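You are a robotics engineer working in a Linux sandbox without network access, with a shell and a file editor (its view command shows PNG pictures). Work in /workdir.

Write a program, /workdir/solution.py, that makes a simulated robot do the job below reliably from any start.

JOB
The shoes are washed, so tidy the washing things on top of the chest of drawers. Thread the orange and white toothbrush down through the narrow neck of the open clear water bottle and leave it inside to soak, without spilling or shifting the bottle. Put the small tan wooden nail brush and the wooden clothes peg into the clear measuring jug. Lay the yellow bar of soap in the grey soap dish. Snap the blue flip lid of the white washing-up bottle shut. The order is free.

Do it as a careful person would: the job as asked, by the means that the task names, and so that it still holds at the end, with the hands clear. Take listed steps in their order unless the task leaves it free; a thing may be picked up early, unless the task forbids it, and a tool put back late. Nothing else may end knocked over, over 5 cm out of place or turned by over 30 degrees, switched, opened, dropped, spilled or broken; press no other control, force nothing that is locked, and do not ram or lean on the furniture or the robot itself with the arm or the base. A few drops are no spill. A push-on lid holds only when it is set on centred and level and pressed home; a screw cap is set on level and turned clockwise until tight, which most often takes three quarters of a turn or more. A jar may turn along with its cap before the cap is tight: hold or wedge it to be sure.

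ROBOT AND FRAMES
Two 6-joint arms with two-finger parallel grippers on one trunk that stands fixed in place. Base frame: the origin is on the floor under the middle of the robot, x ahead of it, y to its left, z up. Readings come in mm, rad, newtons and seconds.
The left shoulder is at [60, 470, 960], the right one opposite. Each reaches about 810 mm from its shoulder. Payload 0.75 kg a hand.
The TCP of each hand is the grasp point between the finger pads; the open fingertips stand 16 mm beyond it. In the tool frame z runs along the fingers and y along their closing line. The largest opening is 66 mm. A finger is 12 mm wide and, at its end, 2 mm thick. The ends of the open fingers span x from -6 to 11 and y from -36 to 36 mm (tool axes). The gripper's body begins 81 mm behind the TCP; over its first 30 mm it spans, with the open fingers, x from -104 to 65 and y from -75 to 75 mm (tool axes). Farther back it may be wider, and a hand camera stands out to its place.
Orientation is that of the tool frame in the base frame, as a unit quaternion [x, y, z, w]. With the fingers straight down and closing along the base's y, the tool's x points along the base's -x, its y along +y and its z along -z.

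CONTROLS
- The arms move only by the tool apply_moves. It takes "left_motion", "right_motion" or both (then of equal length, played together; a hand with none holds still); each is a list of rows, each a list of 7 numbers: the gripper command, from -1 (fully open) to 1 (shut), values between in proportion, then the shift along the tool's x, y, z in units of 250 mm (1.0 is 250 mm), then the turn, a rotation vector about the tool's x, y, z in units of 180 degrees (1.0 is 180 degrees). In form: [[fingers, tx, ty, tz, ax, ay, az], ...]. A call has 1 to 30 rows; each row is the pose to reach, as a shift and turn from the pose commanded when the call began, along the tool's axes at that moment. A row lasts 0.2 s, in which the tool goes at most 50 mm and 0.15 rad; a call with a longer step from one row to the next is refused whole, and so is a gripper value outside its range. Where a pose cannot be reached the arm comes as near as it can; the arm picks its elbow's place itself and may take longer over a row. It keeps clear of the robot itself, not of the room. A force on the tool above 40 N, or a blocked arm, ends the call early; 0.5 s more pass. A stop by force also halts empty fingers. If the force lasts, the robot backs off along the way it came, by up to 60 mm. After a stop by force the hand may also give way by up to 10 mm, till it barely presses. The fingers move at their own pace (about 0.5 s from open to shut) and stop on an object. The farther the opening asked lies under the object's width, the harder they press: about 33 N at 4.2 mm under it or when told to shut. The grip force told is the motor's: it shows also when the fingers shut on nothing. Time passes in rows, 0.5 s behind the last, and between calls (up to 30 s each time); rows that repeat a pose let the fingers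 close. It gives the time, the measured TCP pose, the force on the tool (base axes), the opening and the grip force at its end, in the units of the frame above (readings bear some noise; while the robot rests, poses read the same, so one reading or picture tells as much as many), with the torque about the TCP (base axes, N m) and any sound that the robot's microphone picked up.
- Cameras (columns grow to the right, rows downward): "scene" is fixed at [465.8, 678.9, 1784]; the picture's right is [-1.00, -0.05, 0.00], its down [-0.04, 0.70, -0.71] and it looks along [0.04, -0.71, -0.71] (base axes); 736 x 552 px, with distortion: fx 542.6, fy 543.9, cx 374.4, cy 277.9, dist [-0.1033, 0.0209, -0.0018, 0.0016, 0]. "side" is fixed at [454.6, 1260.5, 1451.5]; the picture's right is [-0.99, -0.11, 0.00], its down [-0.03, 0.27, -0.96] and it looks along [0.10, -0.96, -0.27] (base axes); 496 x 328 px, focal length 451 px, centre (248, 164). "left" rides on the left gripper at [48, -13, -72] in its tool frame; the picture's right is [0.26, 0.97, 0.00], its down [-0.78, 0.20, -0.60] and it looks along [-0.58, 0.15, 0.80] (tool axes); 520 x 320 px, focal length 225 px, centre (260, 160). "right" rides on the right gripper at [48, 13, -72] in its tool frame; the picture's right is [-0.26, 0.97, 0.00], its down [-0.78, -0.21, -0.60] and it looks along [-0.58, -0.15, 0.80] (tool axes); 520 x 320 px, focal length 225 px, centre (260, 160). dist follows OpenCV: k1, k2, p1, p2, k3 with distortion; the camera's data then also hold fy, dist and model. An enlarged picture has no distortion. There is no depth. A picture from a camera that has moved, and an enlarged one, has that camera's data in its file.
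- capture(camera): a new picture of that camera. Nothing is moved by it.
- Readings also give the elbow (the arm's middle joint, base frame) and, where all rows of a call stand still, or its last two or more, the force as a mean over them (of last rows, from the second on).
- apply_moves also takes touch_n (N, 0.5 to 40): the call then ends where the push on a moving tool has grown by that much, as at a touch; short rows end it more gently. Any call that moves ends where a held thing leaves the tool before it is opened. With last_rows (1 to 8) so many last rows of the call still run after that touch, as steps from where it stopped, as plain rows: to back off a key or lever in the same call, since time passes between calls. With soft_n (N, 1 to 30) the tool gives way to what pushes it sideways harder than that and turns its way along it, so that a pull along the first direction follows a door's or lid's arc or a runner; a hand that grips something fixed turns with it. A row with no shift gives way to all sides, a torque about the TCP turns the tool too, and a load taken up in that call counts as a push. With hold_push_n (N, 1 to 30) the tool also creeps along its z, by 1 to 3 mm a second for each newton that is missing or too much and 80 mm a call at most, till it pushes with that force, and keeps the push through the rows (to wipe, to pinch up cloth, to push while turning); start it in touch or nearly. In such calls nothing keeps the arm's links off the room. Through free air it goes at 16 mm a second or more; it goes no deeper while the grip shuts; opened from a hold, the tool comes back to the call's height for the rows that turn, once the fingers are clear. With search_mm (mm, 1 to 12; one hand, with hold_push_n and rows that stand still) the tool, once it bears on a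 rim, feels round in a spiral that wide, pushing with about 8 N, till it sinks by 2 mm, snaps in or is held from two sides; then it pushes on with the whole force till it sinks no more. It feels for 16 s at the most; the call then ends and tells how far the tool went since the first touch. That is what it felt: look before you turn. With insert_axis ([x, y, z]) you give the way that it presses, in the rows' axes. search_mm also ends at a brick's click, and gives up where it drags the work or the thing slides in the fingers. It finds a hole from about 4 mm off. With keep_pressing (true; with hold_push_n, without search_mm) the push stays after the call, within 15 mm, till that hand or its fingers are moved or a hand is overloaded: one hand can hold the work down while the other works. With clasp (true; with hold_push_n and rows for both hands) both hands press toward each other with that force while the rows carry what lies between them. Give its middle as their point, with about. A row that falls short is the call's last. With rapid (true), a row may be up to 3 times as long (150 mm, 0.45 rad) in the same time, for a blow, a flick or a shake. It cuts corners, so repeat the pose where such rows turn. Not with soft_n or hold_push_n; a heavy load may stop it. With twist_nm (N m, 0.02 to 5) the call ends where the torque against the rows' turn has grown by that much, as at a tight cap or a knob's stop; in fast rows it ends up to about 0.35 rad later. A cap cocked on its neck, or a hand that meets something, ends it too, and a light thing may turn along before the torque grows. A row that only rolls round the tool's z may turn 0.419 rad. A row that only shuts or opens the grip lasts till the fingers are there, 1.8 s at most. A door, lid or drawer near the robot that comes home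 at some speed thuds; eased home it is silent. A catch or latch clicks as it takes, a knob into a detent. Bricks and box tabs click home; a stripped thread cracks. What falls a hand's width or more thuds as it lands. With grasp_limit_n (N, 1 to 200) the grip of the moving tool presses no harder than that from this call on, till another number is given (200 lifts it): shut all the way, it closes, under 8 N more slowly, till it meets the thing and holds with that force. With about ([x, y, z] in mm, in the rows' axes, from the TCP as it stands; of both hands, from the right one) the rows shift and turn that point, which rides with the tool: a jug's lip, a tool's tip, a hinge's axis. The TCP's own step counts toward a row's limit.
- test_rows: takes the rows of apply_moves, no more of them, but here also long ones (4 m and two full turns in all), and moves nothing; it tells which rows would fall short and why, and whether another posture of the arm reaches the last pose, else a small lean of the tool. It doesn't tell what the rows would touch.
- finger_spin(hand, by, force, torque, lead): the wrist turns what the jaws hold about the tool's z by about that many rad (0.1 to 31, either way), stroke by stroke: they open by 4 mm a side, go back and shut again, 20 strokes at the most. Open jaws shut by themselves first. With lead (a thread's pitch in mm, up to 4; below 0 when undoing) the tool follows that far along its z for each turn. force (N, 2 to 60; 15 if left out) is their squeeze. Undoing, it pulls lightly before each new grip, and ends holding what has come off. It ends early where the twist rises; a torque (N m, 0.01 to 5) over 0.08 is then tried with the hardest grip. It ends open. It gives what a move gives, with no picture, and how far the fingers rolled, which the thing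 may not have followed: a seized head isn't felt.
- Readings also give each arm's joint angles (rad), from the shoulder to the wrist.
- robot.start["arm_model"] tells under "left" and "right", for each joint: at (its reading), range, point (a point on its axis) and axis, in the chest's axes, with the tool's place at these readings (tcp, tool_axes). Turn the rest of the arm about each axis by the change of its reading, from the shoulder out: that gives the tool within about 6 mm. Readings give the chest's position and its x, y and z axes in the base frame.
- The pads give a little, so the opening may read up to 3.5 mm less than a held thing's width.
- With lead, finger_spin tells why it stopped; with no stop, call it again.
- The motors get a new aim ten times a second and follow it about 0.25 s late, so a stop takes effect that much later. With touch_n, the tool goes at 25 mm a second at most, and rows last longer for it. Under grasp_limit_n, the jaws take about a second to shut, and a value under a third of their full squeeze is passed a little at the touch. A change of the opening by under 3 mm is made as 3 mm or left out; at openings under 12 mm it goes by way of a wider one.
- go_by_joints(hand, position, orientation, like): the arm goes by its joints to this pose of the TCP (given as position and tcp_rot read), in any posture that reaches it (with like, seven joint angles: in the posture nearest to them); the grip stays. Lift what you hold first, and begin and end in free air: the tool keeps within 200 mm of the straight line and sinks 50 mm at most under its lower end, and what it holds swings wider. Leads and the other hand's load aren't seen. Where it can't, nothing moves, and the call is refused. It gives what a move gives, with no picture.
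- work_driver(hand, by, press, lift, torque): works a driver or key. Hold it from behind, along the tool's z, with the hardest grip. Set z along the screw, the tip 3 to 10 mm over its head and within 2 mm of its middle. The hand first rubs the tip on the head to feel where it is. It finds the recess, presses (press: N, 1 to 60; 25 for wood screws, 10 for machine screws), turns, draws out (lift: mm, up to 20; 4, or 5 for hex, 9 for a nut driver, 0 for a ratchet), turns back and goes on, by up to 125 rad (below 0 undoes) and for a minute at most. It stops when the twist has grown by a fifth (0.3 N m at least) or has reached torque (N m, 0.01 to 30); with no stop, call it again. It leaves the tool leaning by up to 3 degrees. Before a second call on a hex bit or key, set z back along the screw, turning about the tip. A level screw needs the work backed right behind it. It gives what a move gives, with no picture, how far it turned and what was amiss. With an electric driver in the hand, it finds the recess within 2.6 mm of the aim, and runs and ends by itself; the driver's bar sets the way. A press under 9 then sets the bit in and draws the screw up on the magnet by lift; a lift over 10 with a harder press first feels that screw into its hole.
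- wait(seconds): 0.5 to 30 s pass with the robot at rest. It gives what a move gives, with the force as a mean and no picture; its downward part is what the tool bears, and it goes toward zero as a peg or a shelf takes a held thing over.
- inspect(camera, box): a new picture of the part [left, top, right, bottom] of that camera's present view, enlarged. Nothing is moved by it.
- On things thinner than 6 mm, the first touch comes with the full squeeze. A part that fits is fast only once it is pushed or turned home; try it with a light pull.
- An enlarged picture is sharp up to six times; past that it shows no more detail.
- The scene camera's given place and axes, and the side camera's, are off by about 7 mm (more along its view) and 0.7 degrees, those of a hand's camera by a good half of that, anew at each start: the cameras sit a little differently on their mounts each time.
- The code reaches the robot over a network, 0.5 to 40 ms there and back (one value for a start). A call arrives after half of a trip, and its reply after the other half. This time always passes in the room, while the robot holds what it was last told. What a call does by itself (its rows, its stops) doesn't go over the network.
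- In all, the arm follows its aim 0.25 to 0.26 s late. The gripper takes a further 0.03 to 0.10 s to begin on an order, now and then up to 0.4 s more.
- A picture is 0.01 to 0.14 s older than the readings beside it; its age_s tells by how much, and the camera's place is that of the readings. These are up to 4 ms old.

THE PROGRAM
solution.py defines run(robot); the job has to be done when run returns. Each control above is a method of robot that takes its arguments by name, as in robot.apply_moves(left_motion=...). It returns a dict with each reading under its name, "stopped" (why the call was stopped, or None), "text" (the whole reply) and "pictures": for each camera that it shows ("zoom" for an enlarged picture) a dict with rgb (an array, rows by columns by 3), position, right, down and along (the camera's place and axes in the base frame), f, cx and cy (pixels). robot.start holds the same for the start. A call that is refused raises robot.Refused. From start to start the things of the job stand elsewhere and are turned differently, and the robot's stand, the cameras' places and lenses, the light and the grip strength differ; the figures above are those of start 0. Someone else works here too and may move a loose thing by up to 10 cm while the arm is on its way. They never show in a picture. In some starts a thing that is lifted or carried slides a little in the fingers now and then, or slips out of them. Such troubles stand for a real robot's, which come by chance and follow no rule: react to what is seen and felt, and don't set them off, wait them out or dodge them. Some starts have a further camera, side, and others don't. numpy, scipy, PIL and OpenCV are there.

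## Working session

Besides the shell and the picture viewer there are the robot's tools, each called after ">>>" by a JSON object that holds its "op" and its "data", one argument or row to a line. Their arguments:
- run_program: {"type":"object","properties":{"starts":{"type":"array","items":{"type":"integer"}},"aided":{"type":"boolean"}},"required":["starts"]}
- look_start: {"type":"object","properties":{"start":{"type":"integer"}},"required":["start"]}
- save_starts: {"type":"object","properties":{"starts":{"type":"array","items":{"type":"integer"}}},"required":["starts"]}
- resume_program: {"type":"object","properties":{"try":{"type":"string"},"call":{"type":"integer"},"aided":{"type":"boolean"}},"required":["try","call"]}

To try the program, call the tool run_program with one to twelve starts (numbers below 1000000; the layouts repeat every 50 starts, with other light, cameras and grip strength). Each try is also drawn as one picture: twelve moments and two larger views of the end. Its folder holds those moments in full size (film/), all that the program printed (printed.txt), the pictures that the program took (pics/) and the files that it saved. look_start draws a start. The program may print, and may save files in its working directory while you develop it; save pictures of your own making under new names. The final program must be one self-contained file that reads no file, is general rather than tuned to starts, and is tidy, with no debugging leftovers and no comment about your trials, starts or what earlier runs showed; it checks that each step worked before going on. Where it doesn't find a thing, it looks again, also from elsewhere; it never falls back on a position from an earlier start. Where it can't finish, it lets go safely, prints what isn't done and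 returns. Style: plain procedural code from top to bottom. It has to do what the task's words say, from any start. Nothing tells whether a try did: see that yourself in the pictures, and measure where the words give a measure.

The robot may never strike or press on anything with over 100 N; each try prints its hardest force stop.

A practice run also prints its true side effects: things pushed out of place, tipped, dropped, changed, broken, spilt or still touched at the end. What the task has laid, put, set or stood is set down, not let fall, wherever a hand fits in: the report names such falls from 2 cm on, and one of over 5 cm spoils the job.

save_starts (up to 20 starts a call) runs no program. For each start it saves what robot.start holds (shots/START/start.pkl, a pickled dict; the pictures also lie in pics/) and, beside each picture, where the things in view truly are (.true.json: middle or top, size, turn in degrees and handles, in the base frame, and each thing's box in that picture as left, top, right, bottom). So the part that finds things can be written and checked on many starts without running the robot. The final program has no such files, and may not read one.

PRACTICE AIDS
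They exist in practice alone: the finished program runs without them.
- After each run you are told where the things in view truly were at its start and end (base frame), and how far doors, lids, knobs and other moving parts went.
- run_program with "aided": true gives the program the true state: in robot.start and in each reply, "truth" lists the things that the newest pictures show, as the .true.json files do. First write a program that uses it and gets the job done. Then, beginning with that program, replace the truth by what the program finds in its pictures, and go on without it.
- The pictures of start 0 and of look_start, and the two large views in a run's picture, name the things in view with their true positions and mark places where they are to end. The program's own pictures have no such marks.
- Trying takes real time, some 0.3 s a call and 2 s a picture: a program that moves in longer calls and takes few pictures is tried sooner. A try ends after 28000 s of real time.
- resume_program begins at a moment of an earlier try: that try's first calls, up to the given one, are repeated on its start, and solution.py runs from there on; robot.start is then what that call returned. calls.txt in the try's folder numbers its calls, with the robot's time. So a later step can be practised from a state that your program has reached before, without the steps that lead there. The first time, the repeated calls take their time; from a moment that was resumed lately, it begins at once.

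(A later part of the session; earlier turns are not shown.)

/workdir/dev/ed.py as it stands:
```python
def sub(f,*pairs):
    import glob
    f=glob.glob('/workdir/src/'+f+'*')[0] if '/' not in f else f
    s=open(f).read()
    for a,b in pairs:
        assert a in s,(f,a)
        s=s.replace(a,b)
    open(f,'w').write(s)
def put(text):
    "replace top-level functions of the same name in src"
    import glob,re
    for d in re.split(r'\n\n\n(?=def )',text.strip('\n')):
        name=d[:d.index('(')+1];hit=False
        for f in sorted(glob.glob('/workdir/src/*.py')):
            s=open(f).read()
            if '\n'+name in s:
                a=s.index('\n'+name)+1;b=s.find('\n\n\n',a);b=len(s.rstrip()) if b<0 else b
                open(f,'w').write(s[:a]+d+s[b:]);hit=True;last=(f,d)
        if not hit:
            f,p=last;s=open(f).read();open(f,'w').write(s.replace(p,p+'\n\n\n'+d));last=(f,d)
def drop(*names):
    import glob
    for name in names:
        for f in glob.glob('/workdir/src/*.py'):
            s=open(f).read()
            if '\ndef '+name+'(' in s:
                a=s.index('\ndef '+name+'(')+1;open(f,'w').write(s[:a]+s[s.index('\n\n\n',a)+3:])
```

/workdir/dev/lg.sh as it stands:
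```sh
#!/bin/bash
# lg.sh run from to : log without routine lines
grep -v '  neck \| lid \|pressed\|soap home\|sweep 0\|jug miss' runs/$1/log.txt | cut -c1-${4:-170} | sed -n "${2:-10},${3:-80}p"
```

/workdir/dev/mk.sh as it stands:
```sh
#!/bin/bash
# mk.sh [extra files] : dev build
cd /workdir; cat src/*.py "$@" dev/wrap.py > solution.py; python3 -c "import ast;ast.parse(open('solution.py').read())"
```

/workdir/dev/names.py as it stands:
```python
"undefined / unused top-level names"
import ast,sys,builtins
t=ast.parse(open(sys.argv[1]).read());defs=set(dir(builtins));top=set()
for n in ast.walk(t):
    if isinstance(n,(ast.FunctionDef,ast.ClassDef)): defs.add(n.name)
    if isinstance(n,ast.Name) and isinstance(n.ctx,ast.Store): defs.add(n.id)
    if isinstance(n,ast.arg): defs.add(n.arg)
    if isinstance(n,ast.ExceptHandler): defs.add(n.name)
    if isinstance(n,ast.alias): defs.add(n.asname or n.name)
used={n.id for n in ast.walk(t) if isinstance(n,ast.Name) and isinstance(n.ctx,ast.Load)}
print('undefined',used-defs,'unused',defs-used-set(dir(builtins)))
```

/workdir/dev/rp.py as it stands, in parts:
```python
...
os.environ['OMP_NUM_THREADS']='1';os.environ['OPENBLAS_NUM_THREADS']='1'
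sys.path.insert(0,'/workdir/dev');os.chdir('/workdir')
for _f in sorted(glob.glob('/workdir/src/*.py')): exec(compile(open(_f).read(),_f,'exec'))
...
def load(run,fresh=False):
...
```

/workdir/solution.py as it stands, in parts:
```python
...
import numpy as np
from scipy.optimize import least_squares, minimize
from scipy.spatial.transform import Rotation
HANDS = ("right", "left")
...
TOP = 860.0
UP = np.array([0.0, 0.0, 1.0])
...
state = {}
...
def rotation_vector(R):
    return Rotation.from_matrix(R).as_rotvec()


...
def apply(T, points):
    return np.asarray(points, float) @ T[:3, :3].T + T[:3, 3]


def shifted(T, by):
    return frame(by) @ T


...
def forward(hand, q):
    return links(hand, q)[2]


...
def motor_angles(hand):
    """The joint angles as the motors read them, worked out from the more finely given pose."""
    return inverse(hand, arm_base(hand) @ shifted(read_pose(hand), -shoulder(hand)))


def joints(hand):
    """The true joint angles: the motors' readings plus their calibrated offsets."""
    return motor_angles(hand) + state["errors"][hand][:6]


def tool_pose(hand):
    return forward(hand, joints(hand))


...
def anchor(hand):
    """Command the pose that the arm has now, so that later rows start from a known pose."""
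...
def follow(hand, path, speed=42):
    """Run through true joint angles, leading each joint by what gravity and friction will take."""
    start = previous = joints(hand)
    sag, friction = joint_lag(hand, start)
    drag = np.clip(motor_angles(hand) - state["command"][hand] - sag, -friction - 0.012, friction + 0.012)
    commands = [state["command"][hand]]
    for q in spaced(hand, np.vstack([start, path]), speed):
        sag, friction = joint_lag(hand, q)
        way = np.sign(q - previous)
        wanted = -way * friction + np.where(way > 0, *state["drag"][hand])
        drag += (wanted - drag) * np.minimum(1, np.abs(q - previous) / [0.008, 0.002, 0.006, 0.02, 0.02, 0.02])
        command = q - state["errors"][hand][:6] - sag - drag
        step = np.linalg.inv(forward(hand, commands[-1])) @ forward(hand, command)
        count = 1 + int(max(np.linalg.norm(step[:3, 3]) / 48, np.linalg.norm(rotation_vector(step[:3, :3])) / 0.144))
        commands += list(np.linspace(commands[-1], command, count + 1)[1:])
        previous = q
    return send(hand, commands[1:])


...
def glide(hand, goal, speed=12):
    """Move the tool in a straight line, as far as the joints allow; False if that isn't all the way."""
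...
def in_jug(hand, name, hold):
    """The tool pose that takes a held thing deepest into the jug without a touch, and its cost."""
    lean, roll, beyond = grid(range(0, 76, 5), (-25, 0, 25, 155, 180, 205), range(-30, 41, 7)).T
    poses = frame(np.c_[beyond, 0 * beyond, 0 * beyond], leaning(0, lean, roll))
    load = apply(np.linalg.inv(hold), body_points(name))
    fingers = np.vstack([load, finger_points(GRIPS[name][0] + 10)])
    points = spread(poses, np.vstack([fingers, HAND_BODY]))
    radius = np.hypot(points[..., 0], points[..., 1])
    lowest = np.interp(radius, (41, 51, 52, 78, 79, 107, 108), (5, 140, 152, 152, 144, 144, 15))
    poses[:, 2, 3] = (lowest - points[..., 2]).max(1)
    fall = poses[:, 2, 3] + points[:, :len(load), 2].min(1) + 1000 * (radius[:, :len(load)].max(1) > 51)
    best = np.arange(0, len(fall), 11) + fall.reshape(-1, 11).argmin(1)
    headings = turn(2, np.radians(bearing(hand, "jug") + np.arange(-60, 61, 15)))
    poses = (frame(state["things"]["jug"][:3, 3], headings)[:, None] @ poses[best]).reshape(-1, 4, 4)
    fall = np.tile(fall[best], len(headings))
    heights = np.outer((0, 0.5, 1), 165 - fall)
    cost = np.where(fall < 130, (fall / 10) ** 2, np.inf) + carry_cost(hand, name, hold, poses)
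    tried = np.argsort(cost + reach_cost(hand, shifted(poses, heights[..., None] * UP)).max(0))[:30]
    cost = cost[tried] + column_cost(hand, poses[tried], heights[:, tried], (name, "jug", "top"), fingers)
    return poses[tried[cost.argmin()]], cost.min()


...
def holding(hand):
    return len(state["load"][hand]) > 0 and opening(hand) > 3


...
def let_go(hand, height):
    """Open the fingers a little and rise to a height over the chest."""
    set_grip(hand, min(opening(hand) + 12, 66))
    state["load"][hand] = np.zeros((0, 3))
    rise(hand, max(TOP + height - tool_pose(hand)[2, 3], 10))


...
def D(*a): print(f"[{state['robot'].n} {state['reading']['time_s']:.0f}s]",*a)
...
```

```bash
cd /workdir; cat > /tmp/e.py <<'E'
import sys;sys.path.insert(0,'/workdir/dev')
from ed import *
put('''
def play(hand, commands):
    """Command the arm through motor angles, a row for each as far as a row goes; False if it was stopped."""
    fingers = float(np.clip(1 - state["grip"][hand] / 33, -1, 1))
    queue = []
    for before, after in zip([state["command"][hand], *commands], commands):
        step = np.linalg.inv(forward(hand, before)) @ forward(hand, after)
        count = 1 + int(max(np.linalg.norm(step[:3, 3]) / 47, np.linalg.norm(rotation_vector(step[:3, :3])) / 0.142))
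        queue += list(np.linspace(before, after, count + 1)[1:])
    while queue:
        start = np.linalg.inv(forward(hand, state["command"][hand]))
        rows = []
        while queue and len(rows) < 30 and (not rows or np.linalg.norm(rows[-1][4:]) < 0.9):
            state["command"][hand] = queue.pop(0)
            step = start @ forward(hand, state["command"][hand])
            rows.append([fingers] + (step[:3, 3] / 250).tolist() + (rotation_vector(step[:3, :3]) / np.pi).tolist())
        state["reading"] = state["robot"].apply_moves(**{hand + "_motion": rows})
        state["clicks"] += "click" in str(state["reading"].get("heard"))
        if state["reading"]["stopped"]:
            return False
    return True


def send(hand, commands):
    """Play commands to their end; False if the arm met something or lost its load.

    With the elbow nearly straight, the joints' friction alone can read as too much force; the move then goes on.
    """
    for _ in range(8):
        if play(hand, commands):
            return True
        reason = state["reading"]["stopped"]
        D('stop', hand, reason[:75], 'q3 %.2f' % joints(hand)[2])  # DEV
        for each in HANDS:
            anchor(each)
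        if "force" not in reason or joints(hand)[2] > 1.1:
            break
        commands = commands[np.argmin(np.abs(np.array(commands) - motor_angles(hand)).sum(1)):]
    print("The", hand, "arm was", reason)
    return False


def put_in_jug(hand, goal):
    """Lower a thing as far as it goes into the jug and let go; keep it if it doesn't get well inside."""
    height = tool_pose(hand)[2, 3] - goal[2, 3]
    for share in (0.75, 0.5, 0.25, 0):
        glide(hand, shifted(goal, share * height * UP), 16)
        if np.linalg.norm((tool_pose(hand) - goal)[:3, 3] - share * height * UP) > 12 or not holding(hand):
            D('strayed', share, (tool_pose(hand) - goal)[:3, 3] - share * height * UP)  # DEV
            break
    D('jug miss', (tool_pose(hand) - goal)[:3, 3], 'low %.0f' % (apply(tool_pose(hand), state["load"][hand])[:, 2].min() - TOP))  # DEV
    if holding(hand) and apply(tool_pose(hand), state["load"][hand])[:, 2].min() < TOP + 120:
        let_go(hand, 195)
    else:
        glide(hand, shifted(goal, height * UP), 16)
''')
sub('30',('''    commands = [state["command"][hand]]
    for q in''','''    commands = []
    for q in'''),('''        command = q - state["errors"][hand][:6] - sag - drag
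        step = np.linalg.inv(forward(hand, commands[-1])) @ forward(hand, command)
        count = 1 + int(max(np.linalg.norm(step[:3, 3]) / 48, np.linalg.norm(rotation_vector(step[:3, :3])) / 0.144))
        commands += list(np.linspace(commands[-1], command, count + 1)[1:])
        previous = q
    return send(hand, commands[1:])''','''        commands.append(q - state["errors"][hand][:6] - sag - drag)
        previous = q
    return send(hand, commands)'''))
sub('60',('np.where(fall < 130,','np.where(fall < 112,'))
E
python3 /tmp/e.py; dev/mk.sh; python3 dev/names.py solution.py; dev/lg.sh 014_start21 10 400 110 | grep -v '\] sight.* [23]$\|\] hold\|grasp miss' | tail -32; grep -h 'moved\|support 0\.[0-3]' runs/014_start{0,15,137,40,44,33,147,5,8}/log.txt | cut -c1-100 | head -30
```

```text
undefined set() unused {None, 'rebegin', 'TR', 'minimize', '_', 'at_height', 'TP', 'note', '__init__', '__getattr__'}
[207 368s] bring toothbrush cost 4 [ 592.5  -69.8 1090. ]
The right arm stopped early: stopped in row 7 (right hand): the held thing left the tool; the commanded pose i
The toothbrush slipped out of the fingers.
[214 382s] filling water bottle 0.0 1.0
[222 388s] filling water bottle 0.0 3.0
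[246 440s] sight toothbrush [497.9 -98.1] 69 support 2.03 8
[246 440s] --- toothbrush direct 14 right
[256 460s] bring toothbrush cost 5 [ 589.8  -67.6 1090. ]
The right arm stopped early: stopped in row 6 (right hand): the held thing left the tool; the commanded pose i
The toothbrush slipped out of the fingers.
[263 474s] filling water bottle 0.0 1.0
[271 481s] filling water bottle 0.0 3.0
[296 534s] sight toothbrush [ 512.3 -125.7] 70 support 2.04 8
[296 534s] --- toothbrush direct inf None
[296 534s] toothbrush regrasp 19 36 right
[311 560s] lay down toothbrush [453.8 -62.2 877.6] 0.0
[328 584s] filling jug 205.1 1.0
[329 584s] filling jug 204.6 1.0
[333 584s] --- toothbrush direct 4 right
[342 608s] bring toothbrush cost 4 [ 593.   -67.4 1090. ]
[349 619s] bring toothbrush cost 5 [ 594.2  -67.8 1090. ]
[354 622s] bring toothbrush cost 4 [ 593.6  -72.  1090. ]
[378 644s] enter False 1.5,-0.3,9.0 -0.6,0.0,6.7 -1.5,-0.9,4.5 -2.0,-2.3,3.6 -1.1,-1.6,3.7 -0.2,-1.2,3.7 0.5,-
[390 654s] enter False 0.2,-1.3,4.5 -0.1,-0.1,3.4 -0.3,-0.4,0.4 -0.2,-0.3,0.4 -0.7,-0.4,0.5 -0.5,-0.8,0.3 0.5,
[408 670s] enter False -2.6,-1.3,8.5 -0.8,-3.2,6.3 -0.7,-3.2,6.3 1.3,-2.1,4.2 2.5,-1.8,3.9 2.5,0.3,4.9 0.4,-1.
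[424 683s] enter True -2.7,0.1,7.5 -0.6,-0.7,5.0 -0.5,-1.2,5.7 0.8,-0.0,6.1 1.3,1.3,6.9 1.5,1.8,1.5 0.7,1.5,-0
[433 700s] down -0,2,-2 1,2,-1 1,1,-2 1,-1,3 1,-0,-2 1,0,-0 0,1,-1 -1,1,-1 0,1,-1
[437 703s] filling water bottle 3.5 2.0
[446 713s] filling jug 204.6 1.0
[447 713s] filling jug 205.0 1.0
[448 713s] filling water bottle 16.1 1.0
All done.
[48 98s] moved cap [702.2  51.8] [711.7  65. ]
[259 437s] sight cap [710.4  71.3] 0 support 0.19 6
[48 100s] sight water bottle [ 700.6 -106.7] 0 support 0.19 6
[194 327s] moved toothbrush [383.6 162.1] [434.  135.2]Traceback (most recent call last):
  File "/tmp/e.py", line 3, in <module>
    put('''
    ~~~^^^^
    def play(hand, commands):
    ^^^^^^^^^^^^^^^^^^^^^^^^^
    ...<52 lines>...
            glide(hand, shifted(goal, height * UP), 16)
            ^^^^^^^^^^^^^^^^^^^^^^^^^^^^^^^^^^^^^^^^^^^
    ''')
    ^^^^
  File "/workdir/dev/ed.py", line 20, in put
    f,p=last;s=open(f).read();open(f,'w').write(s.replace(p,p+'\n\n\n'+d));last=(f,d)
        ^^^^
UnboundLocalError: cannot access local variable 'last' where it is not associated with a value
```

```bash
cd /workdir; python3 - <<'E'
import sys;sys.path.insert(0,'/workdir/dev')
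from ed import *
sub('30',('def send(hand, commands):','def play(hand):\n    pass\n\n\ndef send(hand, commands):'))
sub('00',('least_squares, minimize','least_squares'))
drop('at_height')
E
python3 /tmp/e.py; dev/mk.sh; python3 dev/names.py solution.py
```

```text
undefined set() unused {None, 'note', '__init__', '__getattr__', 'rebegin', 'TR', '_', 'TP'}
```

>>> {"op": "run_program", "data": {
  "starts": [26,102,103,107,109,110,112,113,114,116,117,118],
  "aided": true
}}

```text
start 26: the program ran to its end; ended at 498 s after 322 calls; force stops 2, the hardest at 40 N; side effects: none; picture: runs/019_start26/film.png
truly, at the start (base frame, mm): toothbrush middle [522.0, 39.0, 868.0], turned 80.0 degrees; water bottle middle [582.0, -129.0, 966.0], turned 79.0 degrees; clothes peg middle [565.0, 175.0, 865.0], turned -166.0 degrees; measuring jug middle [660.0, 64.0, 932.0], turned -9.0 degrees; nail brush middle [441.0, -3.0, 877.0], turned 53.0 degrees; washing up bottle flip lid middle [650.0, -300.0, 1074.0], turned to 150.0 degrees (shut 0.0, open 150.0); bar of soap middle [410.0, -154.0, 875.0], turned -120.0 degrees; soap dish middle [523.0, -321.0, 872.0], turned -39.0 degrees
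truly, at the end (base frame, mm): toothbrush middle [578.0, -128.0, 959.0], turned 176.0 degrees; water bottle middle [582.0, -129.0, 966.0], turned 79.0 degrees; clothes peg middle [628.0, 50.0, 869.0], turned -47.0 degrees; measuring jug middle [661.0, 63.0, 932.0], turned -8.0 degrees; nail brush middle [646.0, 63.0, 889.0], turned 4.0 degrees; washing up bottle flip lid middle [690.0, -300.0, 1070.0], turned to -0.0 degrees (shut 0.0, open 150.0); bar of soap middle [524.0, -322.0, 884.0], turned 142.0 degrees; soap dish middle [523.0, -321.0, 872.0], turned -39.0 degrees
truly, parts that move: washing up bottle flip lid turns from 0 (shut) to 150 (open) degrees: 150 at the start, -0 to 150 on the way, -0 at the end; light switch rocker turns from -7 (shut) to 7 (open) degrees: 7 at the start, 7 to 7 on the way, 7 at the end; top chest drawer slides from 0 (shut) to 313 (open) mm: 0 at the start, 0 to 0 on the way, 0 at the end; second chest drawer slides from 0 (shut) to 313 (open) mm: 0 at the start, 0 to 0 on the way, 0 at the end
All done.
 real 1149s cpu 95s

start 102: the program ran to its end; ended at 421 s after 238 calls; force stops 0; side effects: none; picture: runs/019_start102/film.png
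truly, at the start (base frame, mm): toothbrush middle [464.0, 37.0, 868.0], turned 52.0 degrees; water bottle middle [620.0, -137.0, 966.0], turned -15.0 degrees; clothes peg middle [483.0, 230.0, 865.0], turned 77.0 degrees; measuring jug middle [663.0, 145.0, 932.0], turned -52.0 degrees; nail brush middle [341.0, 140.0, 877.0], turned -84.0 degrees; washing up bottle flip lid middle [600.0, -250.0, 1074.0], turned to 150.0 degrees (shut 0.0, open 150.0); bar of soap middle [346.0, 0.0, 875.0], turned 99.0 degrees; soap dish middle [395.0, -301.0, 872.0], turned 6.0 degrees; light switch rocker middle [736.0, -430.0, 1243.0], turned to 7.0 degrees (shut -7.0, open 7.0)
truly, at the end (base frame, mm): toothbrush middle [614.0, -137.0, 959.0], turned -175.0 degrees; water bottle middle [620.0, -137.0, 966.0], turned -15.0 degrees; clothes peg middle [645.0, 161.0, 869.0], turned -22.0 degrees; measuring jug middle [663.0, 145.0, 932.0], turned -52.0 degrees; nail brush middle [657.0, 153.0, 919.0], turned -29.0 degrees; washing up bottle flip lid middle [640.0, -250.0, 1070.0], turned to -0.0 degrees (shut 0.0, open 150.0); bar of soap middle [396.0, -304.0, 884.0], turned 7.0 degrees; soap dish middle [395.0, -301.0, 872.0], turned 6.0 degrees
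truly, parts that move: washing up bottle flip lid turns from 0 (shut) to 150 (open) degrees: 150 at the start, -0 to 150 on the way, -0 at the end; light switch rocker turns from -7 (shut) to 7 (open) degrees: 7 at the start, 7 to 7 on the way, 7 at the end; top chest drawer slides from 0 (shut) to 313 (open) mm: 0 at the start, 0 to 0 on the way, 0 at the end; inner door turns from 0 (shut) to 100 (open) degrees: 0 at the start, 0 to 0 on the way, 0 at the end; second chest drawer slides from 0 (shut) to 313 (open) mm: 0 at the start, 0 to 0 on the way, 0 at the end
All done.
 real 960s cpu 97s

start 103: the program ran to its end; ended at 418 s after 248 calls; force stops 0; side effects: none; picture: runs/019_start103/film.png
truly, at the start (base frame, mm): toothbrush middle [452.0, 22.0, 868.0], turned 11.0 degrees; water bottle middle [611.0, -62.0, 966.0], turned -41.0 degrees; clothes peg middle [358.0, 243.0, 865.0], turned -19.0 degrees; measuring jug middle [613.0, 196.0, 932.0], turned 83.0 degrees; nail brush middle [461.0, 112.0, 877.0], turned 25.0 degrees; washing up bottle flip lid middle [600.0, -200.0, 1074.0], turned to 150.0 degrees (shut 0.0, open 150.0); bar of soap middle [423.0, -59.0, 875.0], turned 3.0 degrees; soap dish middle [421.0, -190.0, 872.0], turned -93.0 degrees
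truly, at the end (base frame, mm): toothbrush middle [606.0, -63.0, 959.0], turned -168.0 degrees; water bottle middle [611.0, -62.0, 966.0], turned -42.0 degrees; clothes peg middle [603.0, 188.0, 869.0], turned -24.0 degrees; measuring jug middle [613.0, 195.0, 932.0], turned 83.0 degrees; nail brush middle [609.0, 181.0, 919.0], turned 151.0 degrees; washing up bottle flip lid middle [640.0, -200.0, 1070.0], turned to -0.0 degrees (shut 0.0, open 150.0); bar of soap middle [420.0, -188.0, 884.0], turned -92.0 degrees; soap dish middle [421.0, -190.0, 872.0], turned -93.0 degrees
truly, parts that move: washing up bottle flip lid turns from 0 (shut) to 150 (open) degrees: 150 at the start, -0 to 150 on the way, -0 at the end; light switch rocker turns from -7 (shut) to 7 (open) degrees: 7 at the start, 7 to 7 on the way, 7 at the end; top chest drawer slides from 0 (shut) to 313 (open) mm: 0 at the start, 0 to 0 on the way, 0 at the end; inner door turns from 0 (shut) to 100 (open) degrees: 0 at the start, 0 to 0 on the way, 0 at the end; second chest drawer slides from 0 (shut) to 313 (open) mm: 0 at the start, 0 to 0 on the way, 0 at the end
All done.
 real 959s cpu 82s

start 107: the program ran to its end; ended at 442 s after 267 calls; force stops 0; side effects: none; picture: runs/019_start107/film.png
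truly, at the start (base frame, mm): toothbrush middle [484.0, -23.0, 868.0], turned 26.0 degrees; water bottle middle [643.0, -83.0, 966.0], turned 39.0 degrees; clothes peg middle [418.0, 152.0, 865.0], turned -6.0 degrees; measuring jug middle [640.0, 293.0, 932.0], turned 8.0 degrees; nail brush middle [504.0, 147.0, 877.0], turned -105.0 degrees; washing up bottle flip lid middle [650.0, -250.0, 1074.0], turned to 150.0 degrees (shut 0.0, open 150.0); bar of soap middle [479.0, -120.0, 875.0], turned 1.0 degrees; soap dish middle [474.0, -273.0, 872.0], turned 125.0 degrees
truly, at the end (base frame, mm): toothbrush middle [639.0, -83.0, 959.0], turned 179.0 degrees; water bottle middle [643.0, -83.0, 966.0], turned 39.0 degrees; clothes peg middle [648.0, 267.0, 899.0], turned 133.0 degrees; measuring jug middle [640.0, 293.0, 932.0], turned 8.0 degrees; nail brush middle [624.0, 312.0, 910.0], turned 32.0 degrees; washing up bottle flip lid middle [690.0, -250.0, 1070.0], turned to -0.0 degrees (shut 0.0, open 150.0); bar of soap middle [475.0, -273.0, 884.0], turned -55.0 degrees; soap dish middle [474.0, -273.0, 872.0], turned 125.0 degrees
truly, parts that move: washing up bottle flip lid turns from 0 (shut) to 150 (open) degrees: 150 at the start, -0 to 150 on the way, -0 at the end; light switch rocker turns from -7 (shut) to 7 (open) degrees: 7 at the start, 7 to 7 on the way, 7 at the end; top chest drawer slides from 0 (shut) to 313 (open) mm: 0 at the start, 0 to 0 on the way, 0 at the end; second chest drawer slides from 0 (shut) to 313 (open) mm: 0 at the start, 0 to 0 on the way, 0 at the end
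All done.
 real 1087s cpu 89s

start 109: the program ran to its end; ended at 539 s after 310 calls; force stops 0; side effects: none; picture: runs/019_start109/film.png
truly, at the start (base frame, mm): toothbrush middle [460.0, 16.0, 868.0], turned 110.0 degrees; water bottle middle [614.0, -140.0, 966.0], turned 98.0 degrees; clothes peg middle [491.0, 230.0, 865.0], turned -154.0 degrees; measuring jug middle [608.0, 73.0, 932.0], turned -6.0 degrees; nail brush middle [357.0, -40.0, 877.0], turned 23.0 degrees; washing up bottle flip lid middle [600.0, -300.0, 1074.0], turned to 150.0 degrees (shut 0.0, open 150.0); bar of soap middle [376.0, -302.0, 875.0], turned -159.0 degrees; soap dish middle [490.0, -178.0, 872.0], turned -98.0 degrees; washing up bottle middle [640.0, -300.0, 963.0], turned 90.0 degrees; light switch rocker middle [736.0, -480.0, 1243.0], turned to 7.0 degrees (shut -7.0, open 7.0)
truly, at the end (base frame, mm): toothbrush middle [608.0, -140.0, 959.0], turned 176.0 degrees; water bottle middle [614.0, -140.0, 966.0], turned 98.0 degrees; clothes peg middle [584.0, 63.0, 869.0], turned 142.0 degrees; measuring jug middle [609.0, 75.0, 932.0], turned -7.0 degrees; nail brush middle [610.0, 89.0, 910.0], turned -154.0 degrees; washing up bottle flip lid middle [640.0, -300.0, 1070.0], turned to -0.0 degrees (shut 0.0, open 150.0); bar of soap middle [490.0, -179.0, 884.0], turned -98.0 degrees; soap dish middle [490.0, -178.0, 872.0], turned -98.0 degrees; washing up bottle middle [640.0, -300.0, 963.0], turned 90.0 degrees
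truly, parts that move: washing up bottle flip lid turns from 0 (shut) to 150 (open) degrees: 150 at the start, -0 to 150 on the way, -0 at the end; light switch rocker turns from -7 (shut) to 7 (open) degrees: 7 at the start, 7 to 7 on the way, 7 at the end; top chest drawer slides from 0 (shut) to 313 (open) mm: 0 at the start, 0 to 0 on the way, 0 at the end; second chest drawer slides from 0 (shut) to 313 (open) mm: 0 at the start, 0 to 0 on the way, 0 at the end
All done.
 real 1312s cpu 157s

start 110: the program ran to its end; ended at 401 s after 258 calls; force stops 0; side effects: none; picture: runs/019_start110/film.png
truly, at the start (base frame, mm): toothbrush middle [488.0, -25.0, 868.0], turned 81.0 degrees; water bottle middle [637.0, -140.0, 966.0], turned 72.0 degrees; clothes peg middle [497.0, 159.0, 865.0], turned -25.0 degrees; measuring jug middle [674.0, 118.0, 932.0], turned -69.0 degrees; nail brush middle [393.0, 25.0, 877.0], turned -33.0 degrees; washing up bottle flip lid middle [600.0, -300.0, 1074.0], turned to 150.0 degrees (shut 0.0, open 150.0); bar of soap middle [412.0, -140.0, 875.0], turned 97.0 degrees; soap dish middle [422.0, -294.0, 872.0], turned 169.0 degrees; washing up bottle middle [640.0, -300.0, 963.0], turned 90.0 degrees; light switch rocker middle [736.0, -480.0, 1243.0], turned to 7.0 degrees (shut -7.0, open 7.0)
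truly, at the end (base frame, mm): toothbrush middle [632.0, -141.0, 959.0], turned -159.0 degrees; water bottle middle [637.0, -140.0, 966.0], turned 72.0 degrees; clothes peg middle [645.0, 146.0, 897.0], turned -34.0 degrees; measuring jug middle [674.0, 119.0, 932.0], turned -69.0 degrees; nail brush middle [669.0, 147.0, 911.0], turned -32.0 degrees; washing up bottle flip lid middle [640.0, -300.0, 1070.0], turned to -0.0 degrees (shut 0.0, open 150.0); bar of soap middle [420.0, -294.0, 884.0], turned 169.0 degrees; soap dish middle [422.0, -294.0, 872.0], turned 169.0 degrees
truly, parts that move: washing up bottle flip lid turns from 0 (shut) to 150 (open) degrees: 150 at the start, -0 to 150 on the way, -0 at the end; light switch rocker turns from -7 (shut) to 7 (open) degrees: 7 at the start, 7 to 7 on the way, 7 at the end; top chest drawer slides from 0 (shut) to 313 (open) mm: 0 at the start, 0 to 0 on the way, 0 at the end; second chest drawer slides from 0 (shut) to 313 (open) mm: 0 at the start, 0 to 0 on the way, 0 at the end
All done.
 real 998s cpu 96s

start 112: the program ran to its end; ended at 400 s after 240 calls; force stops 0; side effects: none; picture: runs/019_start112/film.png
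truly, at the start (base frame, mm): toothbrush middle [465.0, -125.0, 868.0], turned -166.0 degrees; water bottle middle [651.0, -133.0, 966.0], turned 68.0 degrees; clothes peg middle [382.0, 178.0, 865.0], turned 124.0 degrees; measuring jug middle [621.0, 105.0, 932.0], turned -60.0 degrees; nail brush middle [397.0, -33.0, 877.0], turned 134.0 degrees; washing up bottle flip lid middle [600.0, -300.0, 1074.0], turned to 150.0 degrees (shut 0.0, open 150.0); bar of soap middle [354.0, -255.0, 875.0], turned -106.0 degrees; soap dish middle [491.0, -333.0, 872.0], turned -32.0 degrees; washing up bottle middle [640.0, -300.0, 963.0], turned 90.0 degrees; light switch rocker middle [736.0, -480.0, 1243.0], turned to 7.0 degrees (shut -7.0, open 7.0)
truly, at the end (base frame, mm): toothbrush middle [648.0, -136.0, 959.0], turned -131.0 degrees; water bottle middle [651.0, -133.0, 966.0], turned 68.0 degrees; clothes peg middle [632.0, 131.0, 870.0], turned 122.0 degrees; measuring jug middle [620.0, 105.0, 932.0], turned -60.0 degrees; nail brush middle [614.0, 121.0, 889.0], turned -26.0 degrees; washing up bottle flip lid middle [640.0, -300.0, 1070.0], turned to -0.0 degrees (shut 0.0, open 150.0); bar of soap middle [490.0, -333.0, 884.0], turned 148.0 degrees; soap dish middle [491.0, -333.0, 872.0], turned -32.0 degrees
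truly, parts that move: washing up bottle flip lid turns from 0 (shut) to 150 (open) degrees: 150 at the start, -0 to 150 on the way, -0 at the end; light switch rocker turns from -7 (shut) to 7 (open) degrees: 7 at the start, 7 to 7 on the way, 7 at the end; top chest drawer slides from 0 (shut) to 313 (open) mm: 0 at the start, 0 to 0 on the way, 0 at the end; second chest drawer slides from 0 (shut) to 313 (open) mm: 0 at the start, 0 to 0 on the way, 0 at the end
All done.
 real 951s cpu 94s

start 113: the program ran to its end; ended at 441 s after 271 calls; force stops 2, the hardest at 40 N; side effects: none; picture: runs/019_start113/film.png
truly, at the start (base frame, mm): toothbrush middle [436.0, 84.0, 868.0], turned -74.0 degrees; water bottle middle [597.0, 95.0, 966.0], turned -124.0 degrees; clothes peg middle [515.0, 335.0, 865.0], turned -137.0 degrees; measuring jug middle [660.0, 277.0, 932.0], turned -180.0 degrees; nail brush middle [353.0, 128.0, 877.0], turned 109.0 degrees; washing up bottle flip lid middle [600.0, -200.0, 1074.0], turned to 150.0 degrees (shut 0.0, open 150.0); bar of soap middle [344.0, -119.0, 875.0], turned -102.0 degrees; soap dish middle [486.0, -222.0, 872.0], turned -52.0 degrees
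truly, at the end (base frame, mm): toothbrush middle [593.0, 96.0, 959.0], turned 176.0 degrees; water bottle middle [597.0, 95.0, 966.0], turned -124.0 degrees; clothes peg middle [684.0, 299.0, 872.0], turned 155.0 degrees; measuring jug middle [660.0, 277.0, 932.0], turned -180.0 degrees; nail brush middle [658.0, 264.0, 910.0], turned 96.0 degrees; washing up bottle flip lid middle [640.0, -200.0, 1070.0], turned to -0.0 degrees (shut 0.0, open 150.0); bar of soap middle [483.0, -223.0, 884.0], turned -54.0 degrees; soap dish middle [484.0, -223.0, 872.0], turned -51.0 degrees
truly, parts that move: washing up bottle flip lid turns from 0 (shut) to 150 (open) degrees: 150 at the start, -0 to 150 on the way, -0 at the end; light switch rocker turns from -7 (shut) to 7 (open) degrees: 7 at the start, 7 to 7 on the way, 7 at the end; top chest drawer slides from 0 (shut) to 313 (open) mm: 0 at the start, 0 to 0 on the way, 0 at the end; second chest drawer slides from 0 (shut) to 313 (open) mm: 0 at the start, 0 to 0 on the way, 0 at the end
All done.
 real 1121s cpu 106s

start 114: the program ran to its end; ended at 414 s after 255 calls; force stops 0; side effects: none; picture: runs/019_start114/film.png
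truly, at the start (base frame, mm): toothbrush middle [467.0, 86.0, 868.0], turned -81.0 degrees; water bottle middle [559.0, -14.0, 966.0], turned -72.0 degrees; clothes peg middle [371.0, 300.0, 865.0], turned 107.0 degrees; measuring jug middle [665.0, 192.0, 932.0], turned -18.0 degrees; nail brush middle [401.0, 118.0, 877.0], turned -74.0 degrees; washing up bottle flip lid middle [600.0, -200.0, 1074.0], turned to 150.0 degrees (shut 0.0, open 150.0); bar of soap middle [363.0, -188.0, 875.0], turned -136.0 degrees; soap dish middle [512.0, -199.0, 872.0], turned -145.0 degrees
truly, at the end (base frame, mm): toothbrush middle [554.0, -12.0, 959.0], turned 161.0 degrees; water bottle middle [559.0, -14.0, 966.0], turned -72.0 degrees; clothes peg middle [681.0, 185.0, 899.0], turned -23.0 degrees; measuring jug middle [665.0, 192.0, 932.0], turned -18.0 degrees; nail brush middle [658.0, 192.0, 909.0], turned 156.0 degrees; washing up bottle flip lid middle [640.0, -200.0, 1070.0], turned to -0.0 degrees (shut 0.0, open 150.0); bar of soap middle [512.0, -199.0, 884.0], turned -146.0 degrees; soap dish middle [512.0, -199.0, 872.0], turned -145.0 degrees
truly, parts that move: washing up bottle flip lid turns from 0 (shut) to 150 (open) degrees: 150 at the start, -0 to 150 on the way, -0 at the end; light switch rocker turns from -7 (shut) to 7 (open) degrees: 7 at the start, 7 to 7 on the way, 7 at the end; top chest drawer slides from 0 (shut) to 313 (open) mm: 0 at the start, 0 to 0 on the way, 0 at the end; second chest drawer slides from 0 (shut) to 313 (open) mm: 0 at the start, 0 to 0 on the way, 0 at the end
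All done.
 real 1048s cpu 106s

start 116: the program ran to its end; ended at 394 s after 244 calls; force stops 0; side effects: none; picture: runs/019_start116/film.png
truly, at the start (base frame, mm): toothbrush middle [389.0, -60.0, 868.0], turned -12.0 degrees; water bottle middle [615.0, -148.0, 966.0], turned -93.0 degrees; clothes peg middle [553.0, 241.0, 865.0], turned -65.0 degrees; measuring jug middle [676.0, 172.0, 932.0], turned -94.0 degrees; nail brush middle [448.0, 75.0, 877.0], turned -170.0 degrees; washing up bottle flip lid middle [600.0, -300.0, 1074.0], turned to 150.0 degrees (shut 0.0, open 150.0); bar of soap middle [438.0, -166.0, 875.0], turned -149.0 degrees; soap dish middle [488.0, -303.0, 872.0], turned -38.0 degrees; washing up bottle middle [640.0, -300.0, 963.0], turned 90.0 degrees; light switch rocker middle [736.0, -480.0, 1243.0], turned to 7.0 degrees (shut -7.0, open 7.0)
truly, at the end (base frame, mm): toothbrush middle [610.0, -149.0, 959.0], turned -165.0 degrees; water bottle middle [615.0, -148.0, 966.0], turned -93.0 degrees; clothes peg middle [698.0, 197.0, 870.0], turned 117.0 degrees; measuring jug middle [675.0, 171.0, 932.0], turned -93.0 degrees; nail brush middle [659.0, 182.0, 913.0], turned -162.0 degrees; washing up bottle flip lid middle [640.0, -300.0, 1070.0], turned to -0.0 degrees (shut 0.0, open 150.0); bar of soap middle [487.0, -304.0, 884.0], turned 142.0 degrees; soap dish middle [488.0, -303.0, 872.0], turned -38.0 degrees; washing up bottle middle [640.0, -300.0, 963.0], turned 90.0 degrees
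truly, parts that move: washing up bottle flip lid turns from 0 (shut) to 150 (open) degrees: 150 at the start, -0 to 150 on the way, -0 at the end; light switch rocker turns from -7 (shut) to 7 (open) degrees: 7 at the start, 7 to 7 on the way, 7 at the end; top chest drawer slides from 0 (shut) to 313 (open) mm: 0 at the start, 0 to 0 on the way, 0 at the end; second chest drawer slides from 0 (shut) to 313 (open) mm: 0 at the start, 0 to 0 on the way, 0 at the end
All done.
 real 932s cpu 90s

start 117: the program ran to its end; ended at 404 s after 246 calls; force stops 3, the hardest at 40 N; side effects: none; picture: runs/019_start117/film.png
truly, at the start (base frame, mm): toothbrush middle [477.0, 116.0, 868.0], turned 82.0 degrees; water bottle middle [606.0, -106.0, 966.0], turned 141.0 degrees; clothes peg middle [361.0, 210.0, 865.0], turned 55.0 degrees; measuring jug middle [625.0, 147.0, 932.0], turned -149.0 degrees; nail brush middle [418.0, -58.0, 877.0], turned 79.0 degrees; washing up bottle flip lid middle [600.0, -300.0, 1074.0], turned to 150.0 degrees (shut 0.0, open 150.0); bar of soap middle [495.0, -176.0, 875.0], turned 53.0 degrees; soap dish middle [494.0, -316.0, 872.0], turned 109.0 degrees; washing up bottle middle [640.0, -300.0, 963.0], turned 90.0 degrees; light switch rocker middle [736.0, -480.0, 1243.0], turned to 7.0 degrees (shut -7.0, open 7.0)
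truly, at the end (base frame, mm): toothbrush middle [599.0, -110.0, 959.0], turned -147.0 degrees; water bottle middle [606.0, -106.0, 966.0], turned 141.0 degrees; clothes peg middle [638.0, 155.0, 869.0], turned -20.0 degrees; measuring jug middle [626.0, 147.0, 932.0], turned -149.0 degrees; nail brush middle [647.0, 139.0, 918.0], turned -54.0 degrees; washing up bottle flip lid middle [640.0, -300.0, 1070.0], turned to -0.0 degrees (shut 0.0, open 150.0); bar of soap middle [496.0, -317.0, 884.0], turned 108.0 degrees; soap dish middle [493.0, -317.0, 872.0], turned 108.0 degrees; washing up bottle middle [640.0, -300.0, 963.0], turned 90.0 degrees
truly, parts that move: washing up bottle flip lid turns from 0 (shut) to 150 (open) degrees: 150 at the start, -0 to 150 on the way, -0 at the end; light switch rocker turns from -7 (shut) to 7 (open) degrees: 7 at the start, 7 to 7 on the way, 7 at the end; top chest drawer slides from 0 (shut) to 313 (open) mm: 0 at the start, 0 to 0 on the way, 0 at the end; second chest drawer slides from 0 (shut) to 313 (open) mm: 0 at the start, 0 to 0 on the way, 0 at the end
All done.
 real 947s cpu 91s

start 118: the program ran to its end; ended at 401 s after 256 calls; force stops 0; side effects: none; picture: runs/019_start118/film.png
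truly, at the start (base frame, mm): toothbrush middle [487.0, -54.0, 868.0], turned 79.0 degrees; water bottle middle [607.0, -46.0, 966.0], turned -74.0 degrees; clothes peg middle [428.0, 248.0, 865.0], turned -121.0 degrees; measuring jug middle [639.0, 178.0, 932.0], turned -57.0 degrees; nail brush middle [459.0, 115.0, 877.0], turned 155.0 degrees; washing up bottle flip lid middle [600.0, -300.0, 1074.0], turned to 150.0 degrees (shut 0.0, open 150.0); bar of soap middle [389.0, -60.0, 875.0], turned -41.0 degrees; soap dish middle [470.0, -341.0, 872.0], turned -106.0 degrees; washing up bottle middle [640.0, -300.0, 963.0], turned 90.0 degrees; light switch rocker middle [736.0, -480.0, 1243.0], turned to 7.0 degrees (shut -7.0, open 7.0)
truly, at the end (base frame, mm): toothbrush middle [603.0, -48.0, 959.0], turned -155.0 degrees; water bottle middle [607.0, -46.0, 966.0], turned -74.0 degrees; clothes peg middle [635.0, 205.0, 870.0], turned -28.0 degrees; measuring jug middle [640.0, 177.0, 932.0], turned -57.0 degrees; nail brush middle [637.0, 171.0, 909.0], turned -16.0 degrees; washing up bottle flip lid middle [640.0, -300.0, 1070.0], turned to -0.0 degrees (shut 0.0, open 150.0); bar of soap middle [469.0, -342.0, 884.0], turned -106.0 degrees; soap dish middle [470.0, -341.0, 872.0], turned -106.0 degrees
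truly, parts that move: washing up bottle flip lid turns from 0 (shut) to 150 (open) degrees: 150 at the start, -0 to 150 on the way, -0 at the end; light switch rocker turns from -7 (shut) to 7 (open) degrees: 7 at the start, 7 to 7 on the way, 7 at the end; top chest drawer slides from 0 (shut) to 313 (open) mm: 0 at the start, 0 to 0 on the way, 0 at the end; second chest drawer slides from 0 (shut) to 313 (open) mm: 0 at the start, 0 to 0 on the way, 0 at the end
All done.
 real 1026s cpu 100s
```

```bash
cd /workdir; ls; cat dev/mk.sh; wc -l src/*.py; ls runs | tail -20
```

```text
dev
pics
runs
shots
solution.py
src
start0
v
#!/bin/bash
# mk.sh [extra files] : dev build
cd /workdir; cat src/*.py "$@" dev/wrap.py > solution.py; python3 -c "import ast;ast.parse(open('solution.py').read())"
   85 src/00_head.py
   87 src/10_kin.py
  137 src/20_room.py
  173 src/30_motion.py
  124 src/40_cam.py
  190 src/45_cal.py
  187 src/50_see.py
  154 src/60_plan.py
  172 src/70_look.py
  289 src/80_steps.py
  101 src/90_run.py
 1699 total
014_start44
014_start5
014_start50
014_start8
015_start26
016_start26
017_start26
018_start26
019_start102
019_start103
019_start107
019_start109
019_start110
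019_start112
019_start113
019_start114
019_start116
019_start117
019_start118
019_start26
```

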